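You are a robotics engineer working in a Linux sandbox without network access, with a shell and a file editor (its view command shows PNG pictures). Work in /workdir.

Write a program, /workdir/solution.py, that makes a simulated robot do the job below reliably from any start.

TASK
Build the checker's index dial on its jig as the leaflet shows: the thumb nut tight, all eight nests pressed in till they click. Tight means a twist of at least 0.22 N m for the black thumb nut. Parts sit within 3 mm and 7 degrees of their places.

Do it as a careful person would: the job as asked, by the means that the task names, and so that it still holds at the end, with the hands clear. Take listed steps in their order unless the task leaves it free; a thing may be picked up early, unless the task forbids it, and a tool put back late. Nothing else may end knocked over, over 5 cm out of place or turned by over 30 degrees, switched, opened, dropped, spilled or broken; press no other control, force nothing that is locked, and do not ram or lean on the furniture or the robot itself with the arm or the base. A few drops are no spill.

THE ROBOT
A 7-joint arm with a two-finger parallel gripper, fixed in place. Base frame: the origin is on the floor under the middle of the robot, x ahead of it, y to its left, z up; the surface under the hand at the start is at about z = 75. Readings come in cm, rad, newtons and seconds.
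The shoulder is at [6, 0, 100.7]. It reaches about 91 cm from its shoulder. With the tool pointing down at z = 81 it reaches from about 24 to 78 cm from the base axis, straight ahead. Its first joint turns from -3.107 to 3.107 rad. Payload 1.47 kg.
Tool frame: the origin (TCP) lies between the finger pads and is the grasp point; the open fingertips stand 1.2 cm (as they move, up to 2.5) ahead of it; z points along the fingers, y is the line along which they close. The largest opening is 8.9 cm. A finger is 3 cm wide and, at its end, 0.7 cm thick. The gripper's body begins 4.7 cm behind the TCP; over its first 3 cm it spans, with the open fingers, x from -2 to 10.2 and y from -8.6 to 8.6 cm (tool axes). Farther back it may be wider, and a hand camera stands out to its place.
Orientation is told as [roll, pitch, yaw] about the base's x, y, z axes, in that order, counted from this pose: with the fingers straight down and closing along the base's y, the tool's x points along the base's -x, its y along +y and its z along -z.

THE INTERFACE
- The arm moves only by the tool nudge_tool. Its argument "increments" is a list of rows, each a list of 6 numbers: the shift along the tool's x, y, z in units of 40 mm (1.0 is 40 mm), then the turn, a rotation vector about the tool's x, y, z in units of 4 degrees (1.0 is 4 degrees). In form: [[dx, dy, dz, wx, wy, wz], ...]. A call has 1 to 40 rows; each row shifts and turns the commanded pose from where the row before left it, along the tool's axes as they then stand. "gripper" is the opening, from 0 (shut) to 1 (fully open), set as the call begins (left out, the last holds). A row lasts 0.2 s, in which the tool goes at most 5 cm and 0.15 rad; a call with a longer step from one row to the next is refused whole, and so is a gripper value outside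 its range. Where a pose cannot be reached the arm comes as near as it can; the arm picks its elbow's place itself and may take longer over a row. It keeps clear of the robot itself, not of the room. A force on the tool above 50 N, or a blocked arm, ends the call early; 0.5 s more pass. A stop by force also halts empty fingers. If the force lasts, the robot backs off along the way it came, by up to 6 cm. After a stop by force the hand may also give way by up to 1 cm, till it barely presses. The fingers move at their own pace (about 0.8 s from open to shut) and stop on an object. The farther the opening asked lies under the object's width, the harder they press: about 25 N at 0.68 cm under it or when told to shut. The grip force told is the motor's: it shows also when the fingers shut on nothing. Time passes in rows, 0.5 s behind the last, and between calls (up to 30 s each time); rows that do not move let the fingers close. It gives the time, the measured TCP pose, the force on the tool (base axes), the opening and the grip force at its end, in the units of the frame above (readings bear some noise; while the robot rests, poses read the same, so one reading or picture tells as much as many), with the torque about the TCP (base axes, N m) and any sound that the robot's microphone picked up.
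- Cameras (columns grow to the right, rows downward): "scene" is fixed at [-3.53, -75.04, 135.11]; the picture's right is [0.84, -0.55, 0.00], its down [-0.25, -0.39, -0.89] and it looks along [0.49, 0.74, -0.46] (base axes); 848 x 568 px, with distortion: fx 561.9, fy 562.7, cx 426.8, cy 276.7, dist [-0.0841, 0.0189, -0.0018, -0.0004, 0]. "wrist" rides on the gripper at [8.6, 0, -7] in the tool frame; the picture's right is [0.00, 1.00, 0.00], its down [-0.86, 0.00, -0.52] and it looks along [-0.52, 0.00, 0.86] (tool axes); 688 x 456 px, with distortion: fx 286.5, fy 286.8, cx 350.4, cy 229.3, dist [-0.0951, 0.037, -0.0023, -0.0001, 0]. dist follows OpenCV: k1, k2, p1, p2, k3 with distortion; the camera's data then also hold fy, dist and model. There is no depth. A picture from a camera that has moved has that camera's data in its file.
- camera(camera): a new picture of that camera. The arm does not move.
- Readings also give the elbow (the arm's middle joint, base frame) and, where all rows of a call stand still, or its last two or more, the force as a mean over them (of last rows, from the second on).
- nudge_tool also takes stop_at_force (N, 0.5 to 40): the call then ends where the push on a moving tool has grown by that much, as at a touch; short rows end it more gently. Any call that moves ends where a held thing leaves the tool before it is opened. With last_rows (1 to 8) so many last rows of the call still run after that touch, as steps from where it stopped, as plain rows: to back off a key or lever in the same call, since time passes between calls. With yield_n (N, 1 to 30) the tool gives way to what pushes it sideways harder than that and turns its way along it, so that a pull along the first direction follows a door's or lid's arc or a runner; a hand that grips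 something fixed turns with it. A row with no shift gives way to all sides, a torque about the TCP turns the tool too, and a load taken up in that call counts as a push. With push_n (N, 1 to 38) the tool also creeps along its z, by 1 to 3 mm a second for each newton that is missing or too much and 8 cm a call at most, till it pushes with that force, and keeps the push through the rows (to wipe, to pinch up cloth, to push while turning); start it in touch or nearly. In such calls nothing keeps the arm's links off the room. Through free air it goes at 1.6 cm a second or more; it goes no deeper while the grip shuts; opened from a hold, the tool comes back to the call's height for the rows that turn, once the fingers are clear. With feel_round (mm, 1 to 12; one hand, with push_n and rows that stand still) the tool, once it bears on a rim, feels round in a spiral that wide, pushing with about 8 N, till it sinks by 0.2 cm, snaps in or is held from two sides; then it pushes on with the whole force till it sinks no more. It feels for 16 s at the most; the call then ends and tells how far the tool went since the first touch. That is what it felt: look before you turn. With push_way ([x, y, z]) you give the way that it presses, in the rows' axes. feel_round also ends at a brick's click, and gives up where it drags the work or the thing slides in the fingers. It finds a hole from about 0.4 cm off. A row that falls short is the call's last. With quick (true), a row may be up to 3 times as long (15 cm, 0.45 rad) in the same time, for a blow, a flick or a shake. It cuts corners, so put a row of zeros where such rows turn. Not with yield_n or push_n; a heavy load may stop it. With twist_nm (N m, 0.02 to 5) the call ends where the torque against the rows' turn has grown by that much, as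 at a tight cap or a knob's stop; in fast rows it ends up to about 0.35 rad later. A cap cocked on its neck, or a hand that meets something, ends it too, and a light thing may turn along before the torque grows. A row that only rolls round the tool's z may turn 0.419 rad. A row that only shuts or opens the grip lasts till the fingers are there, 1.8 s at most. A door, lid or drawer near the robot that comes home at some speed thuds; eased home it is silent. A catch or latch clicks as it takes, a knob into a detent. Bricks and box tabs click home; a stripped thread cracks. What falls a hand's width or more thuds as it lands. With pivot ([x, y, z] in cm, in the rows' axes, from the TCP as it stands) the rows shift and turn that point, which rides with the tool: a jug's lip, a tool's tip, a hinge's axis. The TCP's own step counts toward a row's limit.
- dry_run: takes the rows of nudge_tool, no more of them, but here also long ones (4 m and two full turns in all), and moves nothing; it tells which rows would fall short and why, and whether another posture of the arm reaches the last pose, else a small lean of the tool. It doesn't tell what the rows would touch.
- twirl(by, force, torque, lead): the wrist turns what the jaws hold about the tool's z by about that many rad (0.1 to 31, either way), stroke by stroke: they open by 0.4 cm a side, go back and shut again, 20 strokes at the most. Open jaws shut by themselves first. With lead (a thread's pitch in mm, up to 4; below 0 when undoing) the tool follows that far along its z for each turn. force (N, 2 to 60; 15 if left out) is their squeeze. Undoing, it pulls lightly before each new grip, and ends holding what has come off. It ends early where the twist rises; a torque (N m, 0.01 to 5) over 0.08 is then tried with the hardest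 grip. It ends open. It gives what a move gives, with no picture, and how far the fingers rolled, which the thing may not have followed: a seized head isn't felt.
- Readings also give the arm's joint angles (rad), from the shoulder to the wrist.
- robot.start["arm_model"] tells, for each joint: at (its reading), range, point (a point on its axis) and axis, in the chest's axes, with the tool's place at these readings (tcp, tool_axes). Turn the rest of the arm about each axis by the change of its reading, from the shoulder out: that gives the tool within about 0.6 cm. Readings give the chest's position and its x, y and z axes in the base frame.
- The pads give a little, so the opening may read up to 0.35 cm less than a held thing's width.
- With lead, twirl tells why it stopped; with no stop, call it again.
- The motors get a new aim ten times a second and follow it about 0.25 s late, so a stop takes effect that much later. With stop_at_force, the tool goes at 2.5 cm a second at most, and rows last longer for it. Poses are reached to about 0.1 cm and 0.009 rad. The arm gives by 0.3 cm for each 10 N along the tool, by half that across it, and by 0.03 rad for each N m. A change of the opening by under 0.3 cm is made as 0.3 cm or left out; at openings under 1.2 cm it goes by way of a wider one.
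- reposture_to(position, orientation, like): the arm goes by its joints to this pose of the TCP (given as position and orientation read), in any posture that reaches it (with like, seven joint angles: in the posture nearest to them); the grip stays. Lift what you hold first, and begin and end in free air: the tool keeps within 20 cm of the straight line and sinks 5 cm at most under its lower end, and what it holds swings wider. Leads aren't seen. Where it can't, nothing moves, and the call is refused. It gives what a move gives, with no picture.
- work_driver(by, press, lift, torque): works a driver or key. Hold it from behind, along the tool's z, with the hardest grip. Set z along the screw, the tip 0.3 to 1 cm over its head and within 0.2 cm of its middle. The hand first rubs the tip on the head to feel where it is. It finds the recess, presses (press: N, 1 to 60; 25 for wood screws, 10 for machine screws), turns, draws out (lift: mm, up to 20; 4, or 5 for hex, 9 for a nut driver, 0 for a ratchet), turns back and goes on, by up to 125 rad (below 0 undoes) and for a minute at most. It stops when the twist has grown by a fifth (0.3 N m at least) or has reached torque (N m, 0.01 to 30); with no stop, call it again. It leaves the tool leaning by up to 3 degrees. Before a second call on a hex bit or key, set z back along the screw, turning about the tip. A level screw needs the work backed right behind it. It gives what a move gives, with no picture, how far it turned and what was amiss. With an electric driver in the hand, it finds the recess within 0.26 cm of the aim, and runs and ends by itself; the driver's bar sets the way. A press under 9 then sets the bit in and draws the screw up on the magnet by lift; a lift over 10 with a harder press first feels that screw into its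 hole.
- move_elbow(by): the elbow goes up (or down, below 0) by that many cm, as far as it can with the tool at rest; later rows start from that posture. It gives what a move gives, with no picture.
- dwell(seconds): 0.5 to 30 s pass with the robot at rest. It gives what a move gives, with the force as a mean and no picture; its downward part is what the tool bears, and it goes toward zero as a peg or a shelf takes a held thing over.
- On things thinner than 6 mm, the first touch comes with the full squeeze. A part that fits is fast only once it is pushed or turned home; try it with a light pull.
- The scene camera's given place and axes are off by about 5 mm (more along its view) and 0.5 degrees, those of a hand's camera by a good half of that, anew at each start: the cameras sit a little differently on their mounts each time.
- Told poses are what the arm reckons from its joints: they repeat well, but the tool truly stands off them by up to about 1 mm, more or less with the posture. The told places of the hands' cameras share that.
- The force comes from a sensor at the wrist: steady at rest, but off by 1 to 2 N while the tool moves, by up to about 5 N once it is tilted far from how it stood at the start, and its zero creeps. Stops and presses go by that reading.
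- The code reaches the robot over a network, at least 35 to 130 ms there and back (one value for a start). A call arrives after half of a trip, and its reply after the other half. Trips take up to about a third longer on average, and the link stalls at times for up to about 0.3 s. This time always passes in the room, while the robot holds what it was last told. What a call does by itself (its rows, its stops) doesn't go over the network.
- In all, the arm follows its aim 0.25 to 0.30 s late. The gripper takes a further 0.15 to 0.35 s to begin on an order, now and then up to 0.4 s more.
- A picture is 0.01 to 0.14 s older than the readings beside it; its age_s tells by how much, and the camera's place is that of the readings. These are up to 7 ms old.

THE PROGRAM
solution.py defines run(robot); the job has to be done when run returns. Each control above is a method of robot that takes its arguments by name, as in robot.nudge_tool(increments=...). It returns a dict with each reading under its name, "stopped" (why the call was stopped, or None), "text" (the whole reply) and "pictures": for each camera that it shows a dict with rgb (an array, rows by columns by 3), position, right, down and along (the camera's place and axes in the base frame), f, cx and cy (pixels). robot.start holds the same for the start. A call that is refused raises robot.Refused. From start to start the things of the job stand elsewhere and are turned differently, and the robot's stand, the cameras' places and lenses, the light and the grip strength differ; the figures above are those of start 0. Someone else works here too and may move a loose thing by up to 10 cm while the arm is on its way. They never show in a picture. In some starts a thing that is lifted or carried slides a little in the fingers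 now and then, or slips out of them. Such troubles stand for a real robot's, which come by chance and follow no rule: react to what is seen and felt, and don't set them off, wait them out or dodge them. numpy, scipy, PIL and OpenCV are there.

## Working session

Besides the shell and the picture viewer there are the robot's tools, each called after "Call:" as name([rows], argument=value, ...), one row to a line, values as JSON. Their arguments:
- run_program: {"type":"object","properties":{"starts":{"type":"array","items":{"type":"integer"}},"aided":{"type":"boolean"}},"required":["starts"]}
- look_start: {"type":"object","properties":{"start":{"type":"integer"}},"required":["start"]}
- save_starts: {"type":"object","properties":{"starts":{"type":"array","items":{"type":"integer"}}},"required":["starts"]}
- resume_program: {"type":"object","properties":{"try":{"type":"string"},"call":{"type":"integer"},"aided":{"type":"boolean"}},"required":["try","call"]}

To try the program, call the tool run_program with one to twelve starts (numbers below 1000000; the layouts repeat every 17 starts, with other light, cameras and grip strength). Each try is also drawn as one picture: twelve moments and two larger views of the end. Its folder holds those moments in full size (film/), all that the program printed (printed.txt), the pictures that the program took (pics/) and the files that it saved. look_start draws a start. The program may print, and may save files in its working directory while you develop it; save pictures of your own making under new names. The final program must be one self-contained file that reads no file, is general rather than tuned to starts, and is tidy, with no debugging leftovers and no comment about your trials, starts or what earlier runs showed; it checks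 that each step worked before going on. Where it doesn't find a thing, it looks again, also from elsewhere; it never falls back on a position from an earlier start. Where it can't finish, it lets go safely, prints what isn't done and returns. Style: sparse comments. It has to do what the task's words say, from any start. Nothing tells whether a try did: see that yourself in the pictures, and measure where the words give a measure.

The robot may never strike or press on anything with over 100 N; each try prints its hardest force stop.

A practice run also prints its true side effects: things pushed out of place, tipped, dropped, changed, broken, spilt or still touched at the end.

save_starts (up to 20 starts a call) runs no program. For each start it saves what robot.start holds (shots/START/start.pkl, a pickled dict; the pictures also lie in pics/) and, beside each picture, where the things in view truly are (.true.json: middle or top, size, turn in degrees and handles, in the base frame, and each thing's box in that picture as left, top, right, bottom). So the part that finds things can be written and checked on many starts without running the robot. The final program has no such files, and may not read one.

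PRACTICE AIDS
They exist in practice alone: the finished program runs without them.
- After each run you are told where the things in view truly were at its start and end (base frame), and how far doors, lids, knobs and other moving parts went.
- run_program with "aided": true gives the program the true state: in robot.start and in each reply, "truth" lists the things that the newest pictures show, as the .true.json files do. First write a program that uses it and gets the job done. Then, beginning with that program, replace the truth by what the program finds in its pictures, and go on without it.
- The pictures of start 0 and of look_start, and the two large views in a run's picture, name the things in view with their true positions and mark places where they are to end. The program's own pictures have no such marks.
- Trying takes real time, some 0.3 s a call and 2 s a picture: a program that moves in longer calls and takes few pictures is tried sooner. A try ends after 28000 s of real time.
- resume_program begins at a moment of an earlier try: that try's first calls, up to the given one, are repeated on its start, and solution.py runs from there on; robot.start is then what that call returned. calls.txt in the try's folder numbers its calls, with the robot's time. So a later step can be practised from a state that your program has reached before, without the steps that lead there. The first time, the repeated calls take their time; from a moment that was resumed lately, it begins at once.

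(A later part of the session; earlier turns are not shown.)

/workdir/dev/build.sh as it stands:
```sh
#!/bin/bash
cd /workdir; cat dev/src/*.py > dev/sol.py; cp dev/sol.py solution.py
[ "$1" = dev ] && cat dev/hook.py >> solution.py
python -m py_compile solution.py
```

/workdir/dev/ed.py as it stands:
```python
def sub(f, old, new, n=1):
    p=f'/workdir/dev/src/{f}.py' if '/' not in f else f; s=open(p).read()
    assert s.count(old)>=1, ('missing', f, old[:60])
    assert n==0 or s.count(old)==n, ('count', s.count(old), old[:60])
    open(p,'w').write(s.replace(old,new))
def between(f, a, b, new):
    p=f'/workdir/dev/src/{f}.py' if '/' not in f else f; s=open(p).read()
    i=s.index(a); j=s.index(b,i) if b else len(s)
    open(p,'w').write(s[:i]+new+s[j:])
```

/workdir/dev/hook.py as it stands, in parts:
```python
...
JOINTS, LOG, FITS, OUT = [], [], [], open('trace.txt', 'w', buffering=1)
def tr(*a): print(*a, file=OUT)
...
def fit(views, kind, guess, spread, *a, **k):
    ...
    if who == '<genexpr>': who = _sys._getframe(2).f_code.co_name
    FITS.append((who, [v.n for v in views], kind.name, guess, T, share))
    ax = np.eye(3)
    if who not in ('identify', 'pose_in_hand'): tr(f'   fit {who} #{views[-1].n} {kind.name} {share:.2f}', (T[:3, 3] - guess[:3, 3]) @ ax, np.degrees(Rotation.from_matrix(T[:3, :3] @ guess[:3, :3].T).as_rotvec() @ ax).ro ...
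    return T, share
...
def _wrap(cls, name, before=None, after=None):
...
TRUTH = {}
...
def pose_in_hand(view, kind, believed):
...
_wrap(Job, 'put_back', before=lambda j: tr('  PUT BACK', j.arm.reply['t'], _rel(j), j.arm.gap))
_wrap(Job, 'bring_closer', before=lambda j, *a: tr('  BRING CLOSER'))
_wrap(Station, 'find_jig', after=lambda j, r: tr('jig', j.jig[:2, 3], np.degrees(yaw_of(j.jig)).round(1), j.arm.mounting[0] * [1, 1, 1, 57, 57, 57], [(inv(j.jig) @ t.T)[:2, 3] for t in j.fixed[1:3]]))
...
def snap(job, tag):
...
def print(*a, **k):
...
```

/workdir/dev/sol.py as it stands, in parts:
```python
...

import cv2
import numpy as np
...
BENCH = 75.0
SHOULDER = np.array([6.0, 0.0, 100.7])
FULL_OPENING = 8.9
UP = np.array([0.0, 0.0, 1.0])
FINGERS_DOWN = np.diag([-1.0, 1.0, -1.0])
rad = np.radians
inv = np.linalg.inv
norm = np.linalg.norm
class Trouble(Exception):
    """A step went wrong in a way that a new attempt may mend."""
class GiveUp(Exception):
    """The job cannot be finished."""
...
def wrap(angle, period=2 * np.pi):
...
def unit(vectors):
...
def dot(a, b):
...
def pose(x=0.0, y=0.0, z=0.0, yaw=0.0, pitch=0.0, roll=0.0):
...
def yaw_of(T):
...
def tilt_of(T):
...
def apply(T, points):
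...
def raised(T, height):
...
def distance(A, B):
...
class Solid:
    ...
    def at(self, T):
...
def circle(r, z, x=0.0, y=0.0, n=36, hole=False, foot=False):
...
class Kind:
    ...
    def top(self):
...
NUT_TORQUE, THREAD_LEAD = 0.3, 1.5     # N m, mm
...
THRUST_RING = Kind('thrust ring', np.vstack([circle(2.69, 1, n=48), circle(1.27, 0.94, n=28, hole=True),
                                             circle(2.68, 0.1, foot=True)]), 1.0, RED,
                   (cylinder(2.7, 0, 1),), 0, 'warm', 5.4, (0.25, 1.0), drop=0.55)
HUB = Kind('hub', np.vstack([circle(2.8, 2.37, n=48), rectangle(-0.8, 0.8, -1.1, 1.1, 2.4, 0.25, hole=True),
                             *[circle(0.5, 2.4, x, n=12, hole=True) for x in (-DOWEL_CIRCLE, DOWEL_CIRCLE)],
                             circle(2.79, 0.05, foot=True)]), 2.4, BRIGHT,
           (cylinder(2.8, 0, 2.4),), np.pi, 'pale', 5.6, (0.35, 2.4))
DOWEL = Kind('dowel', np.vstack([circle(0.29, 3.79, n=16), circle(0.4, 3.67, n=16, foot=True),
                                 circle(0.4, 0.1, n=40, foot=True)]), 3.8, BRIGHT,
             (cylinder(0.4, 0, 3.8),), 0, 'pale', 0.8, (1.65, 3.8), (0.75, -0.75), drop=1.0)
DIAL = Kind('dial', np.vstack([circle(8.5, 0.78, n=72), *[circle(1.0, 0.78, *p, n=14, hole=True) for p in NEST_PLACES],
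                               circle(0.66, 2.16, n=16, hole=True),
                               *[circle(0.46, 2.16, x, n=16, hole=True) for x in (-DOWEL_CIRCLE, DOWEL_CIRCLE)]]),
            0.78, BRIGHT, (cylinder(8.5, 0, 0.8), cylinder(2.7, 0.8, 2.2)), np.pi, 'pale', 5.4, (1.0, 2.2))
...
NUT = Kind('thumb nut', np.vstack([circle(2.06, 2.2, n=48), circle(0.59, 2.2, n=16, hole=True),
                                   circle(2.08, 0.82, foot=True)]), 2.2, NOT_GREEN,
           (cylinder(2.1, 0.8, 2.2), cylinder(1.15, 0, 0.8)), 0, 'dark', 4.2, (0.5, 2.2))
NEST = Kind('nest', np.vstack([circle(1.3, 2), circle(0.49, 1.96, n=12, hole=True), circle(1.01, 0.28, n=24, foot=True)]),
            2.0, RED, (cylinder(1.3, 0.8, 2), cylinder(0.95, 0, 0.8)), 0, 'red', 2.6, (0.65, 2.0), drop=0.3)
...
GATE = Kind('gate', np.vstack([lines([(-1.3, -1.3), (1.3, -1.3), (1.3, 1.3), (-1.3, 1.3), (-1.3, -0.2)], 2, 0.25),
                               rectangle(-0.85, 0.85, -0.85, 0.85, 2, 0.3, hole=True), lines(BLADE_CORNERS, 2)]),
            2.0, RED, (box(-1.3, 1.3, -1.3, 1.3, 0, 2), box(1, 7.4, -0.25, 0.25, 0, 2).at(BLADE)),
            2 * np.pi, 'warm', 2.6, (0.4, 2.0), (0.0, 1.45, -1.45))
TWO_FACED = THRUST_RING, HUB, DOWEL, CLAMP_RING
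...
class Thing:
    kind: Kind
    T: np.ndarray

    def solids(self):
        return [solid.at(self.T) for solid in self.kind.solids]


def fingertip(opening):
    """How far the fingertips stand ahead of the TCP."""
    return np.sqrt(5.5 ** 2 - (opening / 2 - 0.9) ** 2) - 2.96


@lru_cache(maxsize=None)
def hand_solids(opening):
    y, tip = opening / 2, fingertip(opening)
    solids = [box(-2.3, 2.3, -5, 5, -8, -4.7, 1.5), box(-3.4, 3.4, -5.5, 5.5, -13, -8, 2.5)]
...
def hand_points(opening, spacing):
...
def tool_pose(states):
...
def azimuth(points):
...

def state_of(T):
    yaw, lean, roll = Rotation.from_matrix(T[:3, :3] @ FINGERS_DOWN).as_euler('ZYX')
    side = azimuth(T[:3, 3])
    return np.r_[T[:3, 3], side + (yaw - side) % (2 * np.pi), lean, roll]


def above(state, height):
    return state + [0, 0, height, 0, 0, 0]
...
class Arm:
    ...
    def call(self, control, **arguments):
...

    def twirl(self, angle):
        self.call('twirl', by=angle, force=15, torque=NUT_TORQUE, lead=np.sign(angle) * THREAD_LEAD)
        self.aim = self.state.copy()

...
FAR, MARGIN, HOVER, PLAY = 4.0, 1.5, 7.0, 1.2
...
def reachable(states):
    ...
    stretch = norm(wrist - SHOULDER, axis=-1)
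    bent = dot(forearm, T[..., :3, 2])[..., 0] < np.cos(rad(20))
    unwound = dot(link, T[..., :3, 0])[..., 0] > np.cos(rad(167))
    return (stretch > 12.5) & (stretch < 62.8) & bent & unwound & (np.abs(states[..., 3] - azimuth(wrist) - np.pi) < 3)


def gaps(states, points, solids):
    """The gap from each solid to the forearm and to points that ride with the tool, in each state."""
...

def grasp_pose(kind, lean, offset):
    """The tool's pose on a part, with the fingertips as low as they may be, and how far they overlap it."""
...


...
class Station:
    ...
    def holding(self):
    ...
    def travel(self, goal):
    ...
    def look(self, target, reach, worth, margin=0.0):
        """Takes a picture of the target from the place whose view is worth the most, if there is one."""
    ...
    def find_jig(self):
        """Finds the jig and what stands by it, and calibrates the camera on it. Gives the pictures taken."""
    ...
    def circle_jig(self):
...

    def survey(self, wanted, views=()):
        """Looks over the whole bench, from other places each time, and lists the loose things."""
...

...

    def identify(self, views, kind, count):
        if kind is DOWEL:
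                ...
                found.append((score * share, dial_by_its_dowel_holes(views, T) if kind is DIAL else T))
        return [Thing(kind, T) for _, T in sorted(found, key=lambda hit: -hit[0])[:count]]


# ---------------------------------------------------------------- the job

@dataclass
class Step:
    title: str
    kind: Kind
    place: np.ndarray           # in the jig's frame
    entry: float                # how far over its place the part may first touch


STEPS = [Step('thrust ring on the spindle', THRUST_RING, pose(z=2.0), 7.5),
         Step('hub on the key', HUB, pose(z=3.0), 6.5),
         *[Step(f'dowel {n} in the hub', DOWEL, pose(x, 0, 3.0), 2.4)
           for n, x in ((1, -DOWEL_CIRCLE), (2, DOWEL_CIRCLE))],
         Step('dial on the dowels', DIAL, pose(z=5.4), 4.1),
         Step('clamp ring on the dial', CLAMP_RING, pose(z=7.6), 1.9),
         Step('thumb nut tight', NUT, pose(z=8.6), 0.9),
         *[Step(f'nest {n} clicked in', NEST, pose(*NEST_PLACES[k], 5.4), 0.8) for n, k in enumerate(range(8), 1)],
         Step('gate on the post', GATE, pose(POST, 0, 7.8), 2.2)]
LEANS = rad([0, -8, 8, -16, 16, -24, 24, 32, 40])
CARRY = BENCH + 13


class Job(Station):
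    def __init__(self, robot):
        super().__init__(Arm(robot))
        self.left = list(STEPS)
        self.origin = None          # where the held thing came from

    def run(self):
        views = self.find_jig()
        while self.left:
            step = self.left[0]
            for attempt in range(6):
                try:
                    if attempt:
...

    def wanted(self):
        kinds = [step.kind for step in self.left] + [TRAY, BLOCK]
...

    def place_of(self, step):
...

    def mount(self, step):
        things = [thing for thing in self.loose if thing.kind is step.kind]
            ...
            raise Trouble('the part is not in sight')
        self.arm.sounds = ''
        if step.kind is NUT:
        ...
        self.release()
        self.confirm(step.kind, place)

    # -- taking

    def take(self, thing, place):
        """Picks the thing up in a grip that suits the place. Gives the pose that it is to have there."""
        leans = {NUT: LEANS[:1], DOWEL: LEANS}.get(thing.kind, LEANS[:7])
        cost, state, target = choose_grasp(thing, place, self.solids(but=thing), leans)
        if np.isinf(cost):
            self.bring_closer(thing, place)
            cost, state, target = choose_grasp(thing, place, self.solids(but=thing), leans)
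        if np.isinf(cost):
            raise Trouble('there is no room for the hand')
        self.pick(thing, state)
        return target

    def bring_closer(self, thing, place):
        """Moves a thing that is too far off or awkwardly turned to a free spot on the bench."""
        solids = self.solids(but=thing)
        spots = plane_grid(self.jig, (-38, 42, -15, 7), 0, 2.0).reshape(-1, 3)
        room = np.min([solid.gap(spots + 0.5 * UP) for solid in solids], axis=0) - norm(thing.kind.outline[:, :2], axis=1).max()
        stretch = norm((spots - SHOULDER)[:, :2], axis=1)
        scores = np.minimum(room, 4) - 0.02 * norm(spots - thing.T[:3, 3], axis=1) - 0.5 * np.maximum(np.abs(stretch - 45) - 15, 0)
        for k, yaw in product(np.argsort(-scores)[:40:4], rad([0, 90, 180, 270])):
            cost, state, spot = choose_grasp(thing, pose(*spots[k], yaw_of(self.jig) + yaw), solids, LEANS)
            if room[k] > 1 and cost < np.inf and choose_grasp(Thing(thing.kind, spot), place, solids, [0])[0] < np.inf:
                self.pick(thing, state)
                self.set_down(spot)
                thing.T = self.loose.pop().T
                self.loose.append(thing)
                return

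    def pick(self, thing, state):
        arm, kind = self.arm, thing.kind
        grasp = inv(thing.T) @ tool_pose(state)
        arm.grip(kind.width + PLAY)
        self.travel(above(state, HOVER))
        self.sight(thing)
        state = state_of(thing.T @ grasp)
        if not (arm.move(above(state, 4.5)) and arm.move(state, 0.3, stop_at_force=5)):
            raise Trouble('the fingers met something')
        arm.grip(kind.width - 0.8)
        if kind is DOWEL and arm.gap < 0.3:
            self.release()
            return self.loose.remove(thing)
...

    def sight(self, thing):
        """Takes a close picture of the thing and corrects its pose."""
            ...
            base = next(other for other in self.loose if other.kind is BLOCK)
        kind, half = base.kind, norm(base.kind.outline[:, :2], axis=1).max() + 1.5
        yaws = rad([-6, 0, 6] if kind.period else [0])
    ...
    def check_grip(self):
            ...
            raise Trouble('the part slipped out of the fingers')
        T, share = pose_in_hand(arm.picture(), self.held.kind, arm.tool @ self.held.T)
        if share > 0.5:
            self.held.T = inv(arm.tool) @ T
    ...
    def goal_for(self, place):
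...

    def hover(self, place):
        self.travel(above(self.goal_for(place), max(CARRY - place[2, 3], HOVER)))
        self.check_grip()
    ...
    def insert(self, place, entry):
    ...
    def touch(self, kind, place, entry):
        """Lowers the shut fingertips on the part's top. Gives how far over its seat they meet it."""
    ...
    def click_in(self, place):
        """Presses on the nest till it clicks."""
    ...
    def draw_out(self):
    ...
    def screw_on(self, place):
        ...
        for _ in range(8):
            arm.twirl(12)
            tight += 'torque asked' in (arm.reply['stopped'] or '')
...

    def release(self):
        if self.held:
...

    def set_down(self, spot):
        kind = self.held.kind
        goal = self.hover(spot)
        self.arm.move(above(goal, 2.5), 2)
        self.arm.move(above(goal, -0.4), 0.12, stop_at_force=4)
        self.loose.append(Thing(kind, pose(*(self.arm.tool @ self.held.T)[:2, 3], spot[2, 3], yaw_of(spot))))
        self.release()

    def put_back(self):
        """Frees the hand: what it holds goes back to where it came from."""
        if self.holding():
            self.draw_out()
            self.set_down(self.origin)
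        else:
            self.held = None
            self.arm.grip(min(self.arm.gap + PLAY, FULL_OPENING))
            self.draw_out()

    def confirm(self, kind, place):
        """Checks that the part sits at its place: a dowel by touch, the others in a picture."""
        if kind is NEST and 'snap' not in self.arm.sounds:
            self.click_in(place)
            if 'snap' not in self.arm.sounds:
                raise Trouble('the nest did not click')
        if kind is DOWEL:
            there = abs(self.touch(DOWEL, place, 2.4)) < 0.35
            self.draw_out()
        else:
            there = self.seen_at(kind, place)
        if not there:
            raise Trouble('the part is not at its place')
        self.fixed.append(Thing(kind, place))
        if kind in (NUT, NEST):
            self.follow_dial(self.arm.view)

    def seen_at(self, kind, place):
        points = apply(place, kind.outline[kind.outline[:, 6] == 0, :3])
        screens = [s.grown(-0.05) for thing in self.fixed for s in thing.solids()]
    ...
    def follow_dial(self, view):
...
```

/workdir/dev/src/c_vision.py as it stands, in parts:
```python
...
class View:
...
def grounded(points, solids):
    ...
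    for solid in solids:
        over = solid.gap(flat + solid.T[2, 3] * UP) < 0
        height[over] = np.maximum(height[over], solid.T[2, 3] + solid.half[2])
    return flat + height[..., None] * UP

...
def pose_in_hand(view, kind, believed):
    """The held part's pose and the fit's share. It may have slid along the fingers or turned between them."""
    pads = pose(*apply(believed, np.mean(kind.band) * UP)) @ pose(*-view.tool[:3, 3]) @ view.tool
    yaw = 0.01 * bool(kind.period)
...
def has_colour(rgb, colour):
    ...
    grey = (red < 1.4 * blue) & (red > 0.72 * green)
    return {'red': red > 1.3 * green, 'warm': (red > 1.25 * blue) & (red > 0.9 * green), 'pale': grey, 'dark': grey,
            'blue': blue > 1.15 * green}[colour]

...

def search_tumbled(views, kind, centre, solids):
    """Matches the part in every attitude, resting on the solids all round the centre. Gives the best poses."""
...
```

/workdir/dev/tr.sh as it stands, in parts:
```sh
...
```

```bash
cd /workdir && cat > /tmp/e1.py <<'E'
import sys; sys.path.insert(0,'/workdir/dev')
from ed import *
sub('c_vision',"""    return {'red': red > 1.3 * green, 'warm': (red > 1.25 * blue) & (red > 0.9 * green), 'pale': grey, 'dark': grey,
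            'blue': blue > 1.15 * green}[colour]""","""    return {'red': red > 1.5 * green, 'warm': (red > 1.25 * blue) & (red > 0.9 * green), 'blue': blue > 1.15 * green,
            'pale': grey & (green > 70), 'dark': grey & (green < 125)}[colour]""")
between('c_vision','def search_tumbled','ZZZ' and None,'''def nearest_views(views, target, solids):
    return sorted((v for v in views if v.sees(target[None], solids)[0]), key=lambda v: norm(v.T[:3, 3] - target))[:4]


def search_tumbled(views, kind, centre, solids):
    """Matches the part in every attitude, resting on the solids all round the centre. Gives the best poses."""
    views, span = nearest_views(views, centre, solids), kind.radius + 5.5
    ground = grounded(plane_grid(pose(*centre[:2]), (-span, span, -span, span), 0, 0.1), solids)
    spots = plane_grid(pose(*centre[:2]), (-3, 3, -3, 3), 0, 0.2).reshape(-1, 1, 3)
    hits = []
    for turn in attitudes(kind) if views else ():
        rims = apply(turn, kind.rims[:, :3])
        column, row, _ = np.moveaxis(np.rint((spots + rims - ground[0, 0]) / 0.1).astype(int), -1, 0)
        spots[:, 0, 2] = (ground[row, column, 2] - rims[:, 2]).max(1)
        matches = [v.match(kind, pose(*centre) @ turn, spots - centre) for v in views]
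        scores = sum(found - 0.2 * length for found, length in matches)
        hits.append((scores.max(), pose(*spots[np.argmax(scores), 0]) @ turn))
    return [T for _, T in sorted(hits, key=lambda hit: -hit[0])[:6]]


def fit_tumbled(views, kind, guesses, solids):
    """Fits a part that may lie in any way. Gives how well the pictures bear out the best pose, and that pose."""
    def refine(T):
        middle = apply(T, kind.middle)
        T, _ = fit(views, kind, T, (0.3, 0.3, 0.15, 0.15, 0.15, 0.15), (4, 3, 2), solids, pose(*middle),
                   edges=kind.all_edges)
        rims = apply(T, kind.rims[:, :3])
        sunk = (grounded(rims, solids) - rims)[:, 2].max()
        if kind is DOWEL and abs(sunk) < 0.45:
            T = raised(T, sunk)
        found, length = np.sum([np.hstack(v.match(kind, T, np.zeros((1, 1, 3)), solids)) for v in views], axis=0)
        return found / (length + 30), T
    views = nearest_views(views, apply(guesses[0], kind.middle + UP), solids) if guesses else []
    if len(views) < 2:
        return 0.0, None
    _, T = max(map(refine, guesses), key=lambda hit: hit[0])
    spins = rad(np.arange(0, 180, 15) if kind in (HUB, DIAL) else [0])
    return max((refine(T @ pose(yaw=spin)) for spin in spins), key=lambda hit: hit[0])


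''')
sub('b_things','''    kind: Kind
    T: np.ndarray

    def solids(self):
        return [solid.at(self.T) for solid in self.kind.solids]
''','''    kind: Kind
    T: np.ndarray
    stray: bool = False         # does not stand flat on its own

    @property
    def middle(self):
        return apply(self.T, self.kind.middle)

    @property
    def lies(self):
        return tilt_of(self.T) > rad(40)

    def solids(self):
        return [solid.at(self.T) for solid in self.kind.solids]
''')
sub('d_arm','''def state_of(T):
    yaw, lean, roll = Rotation.from_matrix(T[:3, :3] @ FINGERS_DOWN).as_euler('ZYX')
    side = azimuth(T[:3, 3])
    return np.r_[T[:3, 3], side + (yaw - side) % (2 * np.pi), lean, roll]
''','''def state_of(T):
    T = np.asarray(T)
    turn, side = T[..., :3, :3] @ FINGERS_DOWN, azimuth(T[..., :3, 3])
    yaw = side + (np.arctan2(turn[..., 1, 0], turn[..., 0, 0]) - side) % (2 * np.pi)
    lean, roll = -np.arcsin(np.clip(turn[..., 2, 0], -1, 1)), np.arctan2(turn[..., 2, 1], turn[..., 2, 2])
    return np.concatenate([T[..., :3, 3], np.stack([yaw, lean, roll], -1)], -1)
''')
sub('e_planning','''    bent = dot(forearm, T[..., :3, 2])[..., 0] < np.cos(rad(20))
    unwound = dot(link, T[..., :3, 0])[..., 0] > np.cos(rad(167))
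    return (stretch > 12.5) & (stretch < 62.8) & bent & unwound & (np.abs(states[..., 3] - azimuth(wrist) - np.pi) < 3)
''','''    bend = dot(forearm, T[..., :3, 2])[..., 0]
    bent = (bend < np.cos(rad(20))) & (bend > np.cos(rad(135)))
    unwound = (dot(link, T[..., :3, 0])[..., 0] > np.cos(rad(167))) & (abs(states[..., 3] - azimuth(wrist) - np.pi) < 3)
    return (stretch > 12.5) & (stretch < 62.8) & bent & unwound & (T[..., 2, 2] < -np.cos(rad(62)))
''')
between('e_planning','def grasp_pose','ZZZ' and None,'''def upright_grasps(kind, leans):
    """(cost, tool pose on the part) with the fingertips as low on it as they may be."""
    for lean, offset in product(leans, kind.offsets):
        height = kind.band[0] + 1.5 * abs(np.sin(lean)) + offset * np.sin(lean)
        if height < kind.band[1] - 0.35:
            T = tool_pose([0, 0, height, 0, lean, 0]) @ pose(-offset, 0, -fingertip(kind.width))
            yield 14 * abs(lean) + abs(offset), T


def lying_grasps(thing):
    """(cost, tool pose on the part) for a part that has fallen over, with the fingers closing level across it."""
    kind = thing.kind
    spin = np.arctan2(thing.T[2, 1], thing.T[2, 0])
    across = (thing.T @ pose(yaw=spin - wrap(spin, np.pi / 2) * (kind is GATE)))[:3, 1]
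    along = unit(np.cross(across, UP))
    level = pose(*apply(thing.T, (kind.band[1] - min(0.5, 0.9 * kind.width / 2)) * UP))
    level[:3, :3] = np.c_[along, across, np.cross(along, across)]
    floor = apply(thing.T, kind.rims[:, :3])[:, 2].min()
    for lean, offset, depth in product(rad([0, -30, 30, 40, 50]), (-1.3, -0.7, 0, 0.7, 1.3), (0.2, 0.5, 0.9)):
        if level[2, 3] - 1.5 * abs(np.sin(lean)) - offset * np.sin(lean) - depth * np.cos(lean) > floor + 0.08:
            for yaw in (0, np.pi):
                T = level @ tool_pose([0, 0, 0, yaw, lean, 0]) @ pose(-offset, 0, depth - fingertip(kind.width))
                yield 4 * (1 - min(depth, 1.5 - abs(offset))), inv(thing.T) @ T


def awkwardness(tools, opening, solids):
    """A cost for standing at each tool pose: high near solids and the wrist's limit, endless if impossible."""
    tools, states, points = np.asarray(tools), state_of(tools), hand_points(opening, 0.8)
    cost, possible = np.full(len(states), np.inf), reachable(states) & reachable(above(states, HOVER))
    heights = tools[possible, 2, :3] @ points.T + states[possible, 2:3] - BENCH
    possible[possible] = (heights > np.where(points[:, 2] < -3, 1.0, 0.03)).all(1)
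    if possible.any():
        gap, good = gaps(states[possible], points, solids), states[possible]
        strain = 0.3 * ((good[:, 3] - azimuth(good)) / np.pi - 1) ** 6 + 2 * good[:, 4] ** 2 + 8 * np.abs(good[:, 5])
        cost[possible] = np.where(gap.min(1) > 0.05, 6 * np.exp(-gap / 0.4).sum(1) + strain, np.inf)
    return cost, states


def choose_grasp(thing, place, solids, grasps):
    """The best way to take the thing and set it at the place: (cost, tool state on it, its pose at the place)."""
    kind = thing.kind
    yaws = np.arange(0, 2 * np.pi, np.pi / 2 if kind is GATE else rad(15))
    turned = np.array([pose(yaw=yaw) for yaw in yaws])
    pairs = np.abs(wrap(yaws[:, None] - yaws, kind.period or 1e-6)) < 1e-3
    best = np.inf, None, None
    for base, grasp in grasps:
        if base > best[0]:
            continue
        taking, from_states = awkwardness(thing.T @ turned @ grasp, kind.width + PLAY, solids + thing.solids())
        if np.isinf(taking).all():
            continue
        setting, to_states = awkwardness(raised(place, kind.drop) @ turned @ grasp, kind.width + PLAY, solids)
        cost = base + taking[:, None] + setting + 0.1 * np.abs(from_states[:, None, 3] - to_states[:, 3])
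        i, j = np.unravel_index(np.argmin(np.where(pairs, cost, np.inf)), cost.shape)
        if pairs[i, j] and cost[i, j] < best[0]:
            best = cost[i, j], from_states[i], place @ pose(yaw=yaws[j] - yaws[i])
    return best


def choose_turn(thing, spots, solids):
    """The best way to take a fallen part and set it more upright on a spot: tool state on it, and its new pose."""
    kind, opening, ways = thing.kind, thing.kind.width + PLAY, []
    turned = np.array([pose(yaw=yaw) for yaw in np.arange(0, 2 * np.pi, np.pi / 2 if kind is GATE else rad(15))])
    for base, grasp in lying_grasps(thing):
        taking, states = awkwardness(thing.T @ turned @ grasp, opening, solids + thing.solids())
        for lean in rad(np.arange(-30, 51, 10)):
            tool = tool_pose([0, 0, 0, 0, lean, 0])
            foot = apply(tool @ inv(grasp), kind.rims[:, :3])[:, 2].min()
            fall = max(foot - apply(tool, hand_points(opening, 0.8))[:, 2].min() + 0.1, 0)
            tilt = tilt_of(tool @ inv(grasp))
            if tilt < tilt_of(thing.T) - rad(25):
                cost = base + taking.min() + 12 * max(tilt, rad(10)) + 6 * fall
                ways.append((cost, states[np.argmin(taking)], grasp, lean, BENCH - foot + fall))
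    for cost, state, grasp, lean, height in sorted(ways, key=lambda way: way[0])[:40]:
        tools = tool_pose([[*spot[:2], height, yaw, lean, 0] for spot in spots for yaw in rad(np.arange(0, 360, 30))])
        setting, _ = awkwardness(tools, opening, solids)
        if cost + setting.min() < np.inf:
            return state, tools[np.argmin(setting + 0.005 * np.arange(len(tools)))] @ inv(grasp)
    raise Trouble('there is no room to turn the part over')


''')
between('f_station','    def survey(self','    def identify(','''    def cover(self, views, times):
        """Adds pictures, from other places each time, till every spot of the bench shows in that many."""
        views, screens = list(views), self.screens()
        spots = plane_grid(self.jig, (-44, 47, -17, 25), 1.0, 3.0).reshape(-1, 3)
        spots = spots[np.min([s.gap(spots) for thing in self.fixed for s in thing.solids()], axis=0) > 1.5]
        spots = spots[norm(spots - SHOULDER, axis=1) < 90]

        def shown(view):
            sight = view.T[:3, 3] - spots
            return view.sees(spots, screens) & (norm(sight, axis=1) < np.minimum(46, sight[:, 2] / 0.78))

        def worth(view):
            fresh = min([distance(view.T, other.T) / 10 for other in views] + [1])
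            return fresh * ((shown(view) & (counts < times)).sum() - 2)
        counts = sum(map(shown, views), np.zeros(len(spots), int))
        while (counts < times).any():
            near = (norm(spots[counts < times, None] - spots, axis=2) < 16) & (counts < times)
            pull = np.exp(-norm(spots[counts < times] - self.arm.state[:3], axis=1) / 60)
            near = near[np.argmax(near.sum(1) * pull)]
            view = self.look(spots[near].mean(0), self.random.uniform(30, 38), worth)
            views += [view] if view else []
            counts += shown(view) if view and (shown(view) & (counts < times)).any() else near
        return views

    def survey(self, wanted, views=()):
        """Looks over the whole bench and lists the loose things that stand flat on it."""
        self.arm.grip(FULL_OPENING)
        views = self.cover(views, 1)
        self.loose = []
        for kind, count in wanted.items():
            self.loose += self.identify(views, kind, count)
        return views

''')
sub('f_station','''        return [Thing(kind, T) for _, T in sorted(found, key=lambda hit: -hit[0])[:count]]
''','''        return [Thing(kind, T) for _, T in sorted(found, key=lambda hit: -hit[0])[:count]]

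    def find_stray(self, kind, views, guesses):
        """Looks for a part that has fallen anywhere and in any way. The guesses are poses to try besides."""
        views, solids = self.cover(views + self.circle_jig(), 2), self.solids()
        points = grounded(plane_grid(self.jig, (-45, 49, -20, 28), 0, 0.4), solids) + 0.5 * UP
        starts = [search_tumbled(views, kind, centre, solids) for centre in suspects(views, kind, points, solids)]
        hits = sorted((fit_tumbled(views, kind, start, solids) for start in starts + [guesses]), key=lambda h: -h[0])
        seen = []
        for merit, T in hits:
            if merit > 0.25 and len(seen) < 5 and all(distance(T, other) > 3 for _, _, other in seen):
                seen.append((*self.inspect(kind, T), T))
                if seen[-1][0] > 0.6:
                    break
        merit, thing, _ = max(seen, key=lambda hit: hit[0], default=(0, None, None))
        return thing if merit > 0.4 else None

    def inspect(self, kind, T):
        """Looks closely, from three sides, at a part that lies about there. Gives the fit's merit and the thing."""
        views, solids, middle = [], self.solids(), apply(T, kind.middle)
        around = middle + (kind.radius + 1) * circle(1, 0, n=8)[:, :3] + UP

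        def worth(view):
            sight = unit(view.T[:3, 3] - middle)
            fresh = min([norm(sight - unit(other.T[:3, 3] - middle)) for other in views] + [0.7])
            return view.sees(around, solids).mean() ** 2 * sight[2] * fresh
        for _ in range(3):
            views += filter(None, [self.look(middle, 19 + kind.radius, worth) or self.look(middle, 30, worth)])
        merit, T = fit_tumbled(views, kind, [T] + search_tumbled(views, kind, middle, solids), solids)
        if T is None:
            return 0.0, None
        if kind in TWO_FACED and T[2, 2] < 0:
            T = flipped(kind, T)
        flat = pose(*grounded(T[:3, 3], [s for s in solids if s.half[:2].min() > 4]), yaw_of(T))
        if tilt_of(T) < rad(4) and distance(T, flat) < 0.25:
            return merit, Thing(kind, dial_by_its_dowel_holes(views, flat) if kind is DIAL else flat)
        return merit, Thing(kind, T, stray=True)
''')
sub('b_things','''def fingertip(''','''def flipped(kind, T):
    return T @ pose(z=kind.level, roll=np.pi)


def fingertip(''')
sub('a_geometry','''import cv2''','''import cv2''')
sub('c_vision','''        over = solid.gap(flat + solid.T[2, 3] * UP) < 0
        height[over] = np.maximum(height[over], solid.T[2, 3] + solid.half[2])
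''','''        over = solid.gap(flat + solid.T[2, 3] * UP) < 0
        height = np.maximum(height, over * (solid.T[2, 3] + solid.half[2]))
''')

between('g_job','        self.origin = None','    def wanted(self)','''        self.origin = None          # the held thing as it stood before
        self.astray = False         # whether the present step's part may be anywhere

    def run(self):
        self.survey(self.wanted(), self.find_jig())
        while self.left:
            step, self.astray = self.left[0], False
            for attempt in range(8):
                try:
                    if not (attempt and self.recover(step)):
                        self.mount(step)
                    break
                except Trouble as trouble:
                    print(f'{step.title}: {trouble}')
            else:
                raise GiveUp(f'{step.title} failed again and again')
            self.left.pop(0)

''')
between('g_job','    def mount(self, step):','        self.arm.sounds','''    def recover(self, step):
        """Frees the hand and finds the parts anew. True if the step's part turns out to sit at its place."""
        kind, place = step.kind, self.place_of(step)
        self.put_back()
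        if self.astray and kind is not NUT and self.confirm(kind, place):
            return True
        before = [thing.T for thing in self.loose if thing.kind is kind and not thing.stray]
        views = self.survey(self.wanted())
        if self.astray:
            new = [thing for thing in self.loose if thing.kind is kind and kind is not DOWEL
                   and all(distance(thing.T, T) > 0.7 for T in before)]
            self.loose = [thing for thing in self.loose if thing not in new]
            stray = self.find_stray(kind, views, [raised(place, z) for z in np.arange(0, step.entry + 0.3, 0.4)])
            self.loose += [stray] if stray else []
            self.loose += [thing for thing in new if not stray or norm(thing.middle - stray.middle) > 2]
        return False

    def mount(self, step):
        things = [thing for thing in self.loose if thing.kind is step.kind]
        for thing in sorted(things, key=lambda thing: (not thing.stray, distance(thing.T, self.jig))):
            place = self.take(thing, self.place_of(step))
            if self.held:
                break
        else:
            self.astray = True
            raise Trouble('the part is not in sight')
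''')
sub('g_job','''        self.confirm(step.kind, place)
''','''        if not self.confirm(step.kind, place):
            raise Trouble('the part is not at its place')
''')
between('g_job','    def take(self','    def sight(self','''    def take(self, thing, place):
        """Picks the thing up in a grip that suits the place. Gives the pose that it is to have there."""
        kind = thing.kind
        for _ in range(5):
            if thing.lies and kind is not DOWEL:
                thing = self.shift(thing, *choose_turn(thing, self.free_spots(thing), self.solids(but=thing)))
                continue
            (cost, state, target), thing.T = self.direct_way(thing, thing.T, place)
            if cost < np.inf:
                self.pick(thing, state)
                return target
            thing = self.shift(thing, *self.way_closer(thing, place))
        raise Trouble('the part cannot be taken')

    def direct_way(self, thing, T, place):
        """The best grasp for the thing at that pose, and the pose, which for a lying dowel tells its upper end."""
        kind, solids = thing.kind, self.solids(but=thing)
        if Thing(kind, T).lies:
            ends = Thing(kind, T), Thing(kind, flipped(kind, T))
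            ways = [(choose_grasp(end, place, solids, lying_grasps(end)), end.T) for end in ends]
            return min(ways, key=lambda way: way[0][0])
        leans = {NUT: LEANS[:1], DOWEL: LEANS}.get(kind, LEANS[:7])
        return choose_grasp(Thing(kind, T), place, solids, upright_grasps(kind, leans)), T

    def free_spots(self, thing):
        """Spots on the bench with room for the thing, in easy reach; the best first."""
        spots = plane_grid(self.jig, (-38, 42, -13, 7), 0, 3.0).reshape(-1, 3)
        room = np.min([solid.gap(spots + 0.5 * UP) for solid in self.solids(but=thing)], axis=0) - thing.kind.radius
        stretch = np.maximum(np.abs(norm((spots - SHOULDER)[:, :2], axis=1) - 45) - 10, 0)
        order = np.argsort(0.02 * norm(spots - thing.middle, axis=1) + 0.5 * stretch - np.minimum(room, 5))
        return spots[order[room[order] > 1]][:20]

    def way_closer(self, thing, place):
        """A grasp and a free spot for a thing that is too far off or lies awkwardly."""
        attitude = pose(z=0.4, pitch=np.pi / 2) if thing.lies else np.eye(4)
        grasps = list(lying_grasps(thing) if thing.lies else upright_grasps(thing.kind, LEANS))
        for spot, yaw in product(self.free_spots(thing)[::2], rad([0, 90, 180, 270])):
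            spot = pose(*spot, yaw_of(self.jig) + yaw) @ attitude
            cost, state, spot = choose_grasp(thing, spot, self.solids(but=thing), grasps)
            if cost < np.inf and self.direct_way(thing, spot, place)[0][0] < np.inf:
                return state, spot
        raise Trouble('there is no room for the hand')

    def shift(self, thing, state, spot):
        """Moves the thing to the spot and looks how it has come to rest there."""
        self.pick(thing, state)
        if not self.held:
            raise Trouble('the part is not where it was')
        self.set_down(spot)
        merit, thing = self.inspect(thing.kind, spot)
        if merit < 0.4:
            raise Trouble('the part is not where it was set down')
        self.loose.append(thing)
        return thing

    def pick(self, thing, state):
        arm, kind = self.arm, thing.kind
        grasp = inv(thing.T) @ tool_pose(state)
        arm.grip(kind.width + PLAY)
        self.travel(above(state, HOVER))
        if not thing.stray:
            self.sight(thing)
        state = state_of(thing.T @ grasp)
        if not (arm.move(above(state, 4.5)) and arm.move(state, 0.3, stop_at_force=5)):
            if not thing.stray or arm.state[2] > state[2] + 0.25:
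                raise Trouble('the fingers met something')
            arm.move(above(arm.aim, 0.1))
        arm.grip(kind.width - 0.8)
        if kind is DOWEL and arm.gap < 0.3:
            self.release()
            self.astray |= thing.stray
            return self.loose.remove(thing)
        T, share = thing.T, 1
        if kind is not DOWEL and not thing.stray:
            T, share = fit([arm.picture()], kind, T, (0.1, 0.1, 0, 0, 0, 0.05 * bool(kind.period)), (6, 3, 2))
        if abs(arm.gap - kind.width) > 0.4 or share < 0.4:
            raise Trouble('the fingers did not close on the part')
        self.loose.remove(thing)
        self.held, self.origin, self.astray = Thing(kind, inv(arm.tool) @ T), replace(thing, T=T), True
        self.held.T[1, 3] = 0
        if kind is NUT and norm((T - self.jig)[:2, 3]) < 0.6:
            self.unscrew()
        if not (arm.move(above(arm.aim, 2.5), 0.5) and arm.move(above(arm.aim, HOVER - 2.5), 2)):
            raise Trouble('the part could not be lifted')

''')
sub('g_job',"kind, half = base.kind, norm(base.kind.outline[:, :2], axis=1).max() + 1.5","kind, half = base.kind, base.kind.radius + 1.5")
sub('g_job','''        T, share = pose_in_hand(arm.picture(), self.held.kind, arm.tool @ self.held.T)
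''','''        if tilt_of(arm.tool @ self.held.T) > rad(5):
            return
        T, share = pose_in_hand(arm.picture(), self.held.kind, arm.tool @ self.held.T)
''')
sub('g_job','''    def release(self):''','''    def unscrew(self):
        for _ in range(5):
            self.arm.twirl(-12, 1.0)
            if self.holding() and self.arm.gap < NUT.width + 0.3:
                return
        self.held = None
        raise Trouble('the nut does not come off')

    def release(self):''')
sub('g_job','arm.twirl(12)','arm.twirl(12, NUT_TORQUE)')
sub('d_arm','''    def twirl(self, angle):
        self.call('twirl', by=angle, force=15, torque=NUT_TORQUE,''','''    def twirl(self, angle, torque):
        self.call('twirl', by=angle, force=15, torque=torque,''')
between('g_job','    def set_down(self','    def seen_at(','''    def set_down(self, spot):
        goal = self.hover(spot)
        self.arm.move(above(goal, 2.5), 2)
        self.arm.move(above(goal, -0.4), 0.12, stop_at_force=4)
        self.release()

    def put_back(self):
        """Frees the hand: what it holds goes back to where it came from."""
        if self.holding():
            self.draw_out()
            self.set_down(self.origin.T)
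            self.loose.append(self.origin)
            self.astray = self.origin.stray
        else:
            self.held = None
            self.arm.grip(min(self.arm.gap + PLAY, FULL_OPENING))
            self.draw_out()

    def confirm(self, kind, place):
        """Checks that the part sits at its place: a dowel by touch, a nest by its click, and all in a picture."""
        if kind is NEST and 'snap' not in self.arm.sounds:
            self.click_in(place)
        if kind is DOWEL:
            there = abs(self.touch(DOWEL, place, 2.4)) < 0.35
            self.draw_out()
        else:
            there = (kind is not NEST or 'snap' in self.arm.sounds) and self.seen_at(kind, place)
        if there:
            self.fixed.append(Thing(kind, place))
            if kind in (NUT, NEST):
                self.follow_dial(self.arm.view)
        return there

''')
sub('g_job',"points = apply(place, kind.outline[kind.outline[:, 6] == 0, :3])","points = apply(place, kind.top[:, :3])")
sub('g_job',"step, self.astray = self.left[0], False","step, self.astray, self.arm.sounds = self.left[0], False, ''")
sub('/workdir/dev/hook.py',"""_wrap(Job, 'bring_closer', before=lambda j, *a: tr('  BRING CLOSER'))""","""_wrap(Job, 'shift', before=lambda j, t, s, spot: tr('  SHIFT to', (inv(j.jig) @ spot)[:3, 3], 'tilt', np.degrees([tilt_of(t.T), tilt_of(spot)]).round()))
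def _insp(j, r, kind, T):
    m, t = r
    tt = t and min((x for k in range(len(LOG) - 3, len(LOG)) for x in TRUTH.get(k) or []), key=lambda x: norm(x['centre'] - t.middle), default=None)
    tr(f'  INSPECT #{len(LOG) - 3} {kind.name} {m:.2f}', t and (apply(inv(j.jig), t.middle), round(np.degrees(tilt_of(t.T))), t.stray), tt and (tt['name'], tt['centre'] - t.middle, tt['tilt']))
_wrap(Station, 'inspect', after=_insp)
_wrap(Job, 'recover', before=lambda j, s: snap(j, f'r{len(STEPS) - len(j.left)}_{j.arm.reply["t"]:.0f}'))
_wrap(Job, 'take', before=lambda j, t, p: t.stray and snap(j, f't{len(STEPS) - len(j.left)}_{j.arm.reply["t"]:.0f}'))""")
sub('/workdir/dev/hook.py',"if who not in ('identify', 'pose_in_hand'): tr(","if who not in ('identify', 'pose_in_hand', 'refine'): tr(")
sub('/workdir/dev/hook.py',"    FITS.append((who,","    if who != 'refine': FITS.append((who,")
sub('/workdir/dev/tr.sh',"BRING","SHIFT|INSPECT")
E
python /tmp/e1.py && dev/build.sh dev && cat dev/t13.py | head -40; cat dev/t16.py
```

```text
import sys,glob,pickle,json,time; sys.path.insert(0,'dev')
from sol import *
np.set_printoptions(precision=1,suppress=True,linewidth=170)
J=pickle.load(open('dev/J.pkl','rb')); ALL=pickle.load(open('dev/ALL.pkl','rb'))
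KN={'bronze':THRUST_RING,'dial hub':HUB,'index':DIAL,'steel clamp':CLAMP_RING,'black':NUT,'yellow':GATE,'steel dowel':DOWEL,'red':NEST}
def truth_thing(t):
    for n,k in KN.items():
        if t['name'].startswith(n):
            T=pose(*t['centre'][:2],t['foot_top_z'][0],rad(t['yaw']))
            return Thing(k,T@pose(2.75,1) if k is GATE else T)
def world(s):
    jig=pose(J[s][0],J[s][1],75,J[s][2])
    things=[x for x in map(truth_thing,ALL[s]) if x]
    L=pickle.load(open(glob.glob(f'runs/00[56]_start{s}/log.pkl')[0],'rb')); V=[]
    for c in L[:4]:
        T=np.eye(4); T[:3,:3]=c['R']; T[:3,3]=c['tcp']; V.append(View(c,T,8.87))
    h=search(V,JIG,pose(z=BENCH),(10,80,-50,70),cell=.35,count=1)[0][1]
    lf=jig@inv(h)@search(V,LEAFLET,h,(-45,20,3,22),yaws=rad(np.arange(-6,6.1,1)),count=1)[0][1]
    d=[t.T[:3,3] for t in things if t.kind is DOWEL]
    return jig,things,[Thing(JIG,jig),Thing(LEAFLET,lf),Thing(MAST,jig@pose(28.1,13.4)),Thing(TRAY,pose(*np.mean([t.T[:2,3] for t in things if t.kind is NEST],0),75,yaw_of([t for t in things if t.kind is NEST][0].T))),Thing(BLOCK,pose(*((d[0]+d[1])/2)[:2],75,np.arctan2(*(d[0]-d[1])[1::-1])))]
if __name__=='__main__':
  for s in range(17):
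    jig,things,fixed=world(s)
    steps=[(THRUST_RING,0,0,2),(HUB,0,0,3),(DOWEL,1.9,0,3.4),(DOWEL,-1.9,0,3.4),(DIAL,0,0,5.4),(CLAMP_RING,0,0,7.6),(NUT,0,0,8.6)]+[(NEST,*p,5.4) for p in NEST_PLACES]+[(GATE,11,0,7.8)]
    t0=time.time(); out=[]
    for k,*p in steps:
        th=[t for t in things if t.kind is k][0]; things.remove(th)
        solids=[x for t in things+fixed for x in t.solids()]+[COLUMN,CHECKER.at(jig)]
        c,st,D=choose_grasp(th,jig@pose(*p),solids,rad([0,-8,8,-16,16,24,32]))
        out.append(f'{k.name[:4]} {c:.1f}'+(f'/{np.degrees(st[4]):.0f}' if st is not None and abs(st[4])>.01 else ''))
        fixed.append(Thing(k,jig@pose(*p)))
    print(s,', '.join(out),round(time.time()-t0))
from lg import *
import sol, pickle
KINDS={k.name:k for k in vars(sol).values() if isinstance(k,Kind)}
def unsnap(run,tag):
    class U(pickle.Unpickler):
        def persistent_load(self,p):
            return {'kind':lambda:KINDS[p[1]],'robot':lambda:None,'img':lambda:np.zeros(p[1],np.float32),'step':lambda:next(s for s in STEPS if s.title==p[1])}[p[0]]()
        def find_class(self,mod,name): return getattr(sol,name) if name in('Thing','Job','Arm','View','Solid') else super().find_class(mod,name)
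    return U(open(glob.glob(f'/workdir/runs/{run}*/snap_{tag}*.pkl')[0],'rb')).load()
class FakeArm:
    def __init__(s,a): s.__dict__.update(a.__dict__)
    def grip(s,g): s.gap=g
    def move(s,goal,*a,**k): s.aim=s.state=goal.copy(); s.tool=tool_pose(goal); print('  move',goal); return True
    glide=move
    def straighten(s): pass
    def picture(s): s.view=s.view.moved(s.tool); return s.view
if __name__=='__main__':
    j=unsnap('015_start20','2_'); j.arm=FakeArm(j.arm); j.trail=deque(maxlen=6); print(j.arm.aim)
    r=sol.route
    def rt(a,b,t,p,so):
        try: return r(a,b,t,p,so)
        except Trouble: print('FAIL',a,b,gaps(np.array([a,b]),p,so).round(1), np.degrees([a[3]-azimuth(a),b[3]-azimuth(b)]),norm(b[:2]-SHOULDER[:2])); raise
    sol.route=rt
    j.survey({})
```

```bash
cd /workdir && cat > /tmp/e1.py <<'E'
import sys; sys.path.insert(0,'/workdir/dev')
from ed import *
sub('e_planning',"""    level = pose(*apply(thing.T, (kind.band[1] - min(0.5, 0.9 * kind.width / 2)) * UP))
""","""    height = kind.band[1] - 0.35 if kind is DOWEL else np.mean(kind.band) + 0.3 * np.ptp(kind.band) * thing.T[2, 2]
    level = pose(*apply(thing.T, height * UP))
""")
sub('g_job',"""    def hover(self, place):
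        self.travel(above(self.goal_for(place), max(CARRY - place[2, 3], HOVER)))""","""    def hover(self, place, least=CARRY):
        self.travel(above(self.goal_for(place), max(least - place[2, 3], HOVER)))""")
sub('g_job',"goal = self.hover(spot)","goal = self.hover(spot, BENCH)")
sub('c_vision',"pads = pose(*apply(believed, np.mean(kind.band) * UP)) @ pose(*-view.tool[:3, 3]) @ view.tool","pads = tool_pose([*apply(believed, np.mean(kind.band) * UP), state_of(view.tool)[3], 0, 0])")
sub('c_vision',"It may have slid along the fingers or turned between them.","It may have slid down or turned between the fingers.")
E
python /tmp/e1.py && dev/build.sh dev && ls runs/024_start17 | head -40 | tr '\n' ' '; cat > dev/t27.py <<'E'
from t16 import *
rng=np.random.default_rng(1)
def fresh(tag):
    j=unsnap('024_start17',tag); j.arm=FakeArm(j.arm); j.trail=deque(maxlen=6); j.astray=False
    for t in j.loose+j.fixed: t.stray=False
    return j
j=fresh('2_'); place=j.place_of(j.left[0])
for n in range(10):
    t=Thing(DOWEL,j.jig@pose(rng.uniform(-20,30),rng.uniform(-12,9),0.4,rng.uniform(0,6.3),np.pi/2),True)
    t.T[2,3]=grounded(t.middle,j.solids())[2]+.4
    t0=time.time(); (c,s,tg),T=j.direct_way(t,t.T,place)
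    if c<np.inf:
        g=inv(T)@tool_pose(s); e=state_of(tg@g)
        print(apply(inv(j.jig),t.middle).round(1),f'{c:.1f}','lean',np.degrees([s[4],e[4],s[5]]).round(),'turn',np.degrees([s[3]-azimuth(s),e[3]-azimuth(e)]).round(),f'{time.time()-t0:.1f}s')
    else:
        try: r=j.way_closer(t,place); r=np.degrees(r[0][4]),apply(inv(j.jig),r[1][:3,3])
        except Trouble as e: r=e
        print(apply(inv(j.jig),t.middle).round(1),'inf',r,f'{time.time()-t0:.1f}s')
for kind,tilt in ((NEST,90),(NEST,63),(NEST,180),(NUT,90),(NUT,180),(GATE,180),(GATE,90),(HUB,90),(THRUST_RING,90)):
    T=j.jig@pose(18,3,0,rng.uniform(0,6.3),rad(tilt))@pose(yaw=rad(90)); T[2,3]+=BENCH-apply(T,kind.rims[:,:3])[:,2].min()
    t=Thing(kind,T,True); t0=time.time(); j.loose=[x for x in j.loose if norm(x.middle-t.middle)>12]
    try:
        s,spot=choose_turn(t,j.free_spots(t),j.solids()); e=state_of(spot@inv(T)@tool_pose(s))
        print(kind.name,tilt,'->',np.degrees(tilt_of(spot)).round(),'lean',np.degrees([s[4],e[4]]).round(),'fall',(apply(spot,kind.rims[:,:3])[:,2].min()-75).round(2),apply(inv(tool_pose(s))@T,np.mean(kind.band)*UP).round(2),f'{time.time()-t0:.1f}s')
    except Trouble as e: print(kind.name,tilt,e)
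E
python dev/t27.py
```

```text
calls.txt film film.png log.pkl pics printed.txt snap_0_74.pkl snap_10_721.pkl snap_11_773.pkl snap_12_834.pkl snap_13_893.pkl snap_14_950.pkl snap_15_1000.pkl snap_1_142.pkl snap_2_180.pkl snap_3_229.pkl snap_4_281.pkl snap_5_320.pkl snap_6_346.pkl snap_7_557.pkl snap_8_604.pkl snap_9_649.pkl solution.py trace.txt [6.8 9.5 0.4] inf there is no room for the hand 1.5s
[25.7 -4.6  0.4] inf (np.float64(-1.3241718894164595e-30), array([34. , -1. ,  0.4])) 0.3s
[19.6 -4.   0.4] 9.6 lean [ 40. -50.  -0.] turn [311. 248.] 0.2s
[-20.5   3.4   0.4] 8.0 lean [ 50. -40.  -0.] turn [249. 248.] 0.1s
[-4.1  6.3  0.4] inf there is no room for the hand 0.8s
[ 1.1 -8.1  0.4] inf (np.float64(4.855296927869298e-31), array([19. ,  2. ,  0.4])) 0.2s
[-9.8 -8.4  0.4] 8.1 lean [ 50. -40.   0.] turn [142. 248.] 0.1s
[-4.1 -2.   1.6] 17.5 lean [ 50. -40.   0.] turn [ 58. 248.] 0.2s
[26.3  2.7  2.2] 18.9 lean [ 38. -50. -19.] turn [117. 248.] 0.2s
[-4.3 -9.   0.4] 8.1 lean [ 50. -40.   0.] turn [236. 248.] 0.2s
nest 90 -> 40.0 lean [-0. 50.] fall 0.0 [-0.7  -0.    1.63] 0.4s
nest 63 -> 13.0 lean [-0. 50.] fall 0.09 [-0.16 -0.    1.71] 0.5s
nest 180 -> 100.0 lean [-30.  31.] fall 0.0 [0.2  0.   2.68] 1.3s
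thumb nut 90 -> 10.0 lean [ 50. -30.] fall 0.0 [0.   0.   1.51] 0.5s
thumb nut 180 -> 100.0 lean [-30. -44.] fall 0.0 [ 0.95 -0.    1.95] 1.5s
gate 180 -> 130.0 lean [-0.  0.] fall 0.0 [0.7  0.   2.11] 0.4s
gate 90 -> 10.0 lean [-30.  50.] fall 0.0 [-1.3   0.    2.33] 0.4s
hub 90 -> 40.0 lean [ 0. 50.] fall 0.0 [-0.7  0.   1.3] 0.8s
thrust ring 90 -> 40.0 lean [ 0. 50.] fall 0.0 [ 0.   -0.    1.34] 0.8s
```

```bash
cd /workdir && cat > /tmp/e1.py <<'E'
import sys; sys.path.insert(0,'/workdir/dev')
from ed import *
sub('e_planning',"""        for lean in rad(np.arange(-30, 51, 10)):
            tool = tool_pose([0, 0, 0, 0, lean, 0])""","""        grasp = turned[np.argmin(taking)] @ grasp
        for lean in rad(np.arange(-30, 51, 10)):
            tool = tool_pose([0, 0, 0, 0, lean, 0])""")
E
python /tmp/e1.py && dev/build.sh dev && cat > dev/t28.py <<'E'
from t16 import *
rng=np.random.default_rng(1)
j=unsnap('024_start17','2_'); j.arm=FakeArm(j.arm); place=j.place_of(j.left[0])
print([(t.kind.name[:5],apply(inv(j.jig),t.middle).round(1)[:2]) for t in j.loose+j.fixed if t.kind is not NEST])
n=0
for k in range(60):
    t=Thing(DOWEL,j.jig@pose(rng.uniform(-20,30),rng.uniform(-12,10),0.4,rng.uniform(0,6.3),np.pi/2),True)
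    t.T[2,3]=grounded(t.middle,j.solids())[2]+.4
    if min(s.gap(apply(t.T,[[0,0,0],[0,0,1.9],[0,0,3.8]])).min() for s in j.solids())<.39 or t.T[2,3]>77: continue
    n+=1
    (c,s,tg),T=j.direct_way(t,t.T,place)
    if c==np.inf:
        try: r=j.way_closer(t,place); print('closer',end=' ')
        except Trouble as e: print('\nFAIL',apply(inv(j.jig)@t.T,[[0,0,0],[0,0,3.8]]).round(1).tolist(), min(awkwardness([t.T@g],2,j.solids())[0][0] for b,g in lying_grasps(t)))
    else: print('direct',end=' ')
E
python dev/t28.py
```

```text
[('dial', array([-23.9,  -8. ])), ('gate', array([40.8, 20.9])), ('dowel', array([27.8,  5.8])), ('dowel', array([26. ,  4.7])), ('dowel', array([29.7,  7. ])), ('clamp', array([-12.7,   4.7])), ('thumb', array([-39.5,  10.6])), ('jig', array([0., 0.])), ('leafl', array([-12.8,  10.8])), ('mast', array([28. , 13.2])), ('thrus', array([0., 0.])), ('hub', array([0., 0.]))]
direct direct direct closer direct direct direct direct closer closer closer direct direct direct direct direct closer closer direct direct closer closer direct direct direct 
FAIL [[-19.7, -6.2, 1.2], [-23.1, -4.4, 1.2]] inf
closer direct direct direct direct 
FAIL [[-14.5, -7.5, 0.4], [-15.3, -3.8, 0.4]] inf
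direct direct closer direct 
FAIL [[22.3, -9.3, 0.4], [22.0, -13.0, 0.4]] inf
direct direct closer 
FAIL [[-9.9, 9.7, 0.4], [-9.7, 5.9, 0.4]] inf
closer 
```

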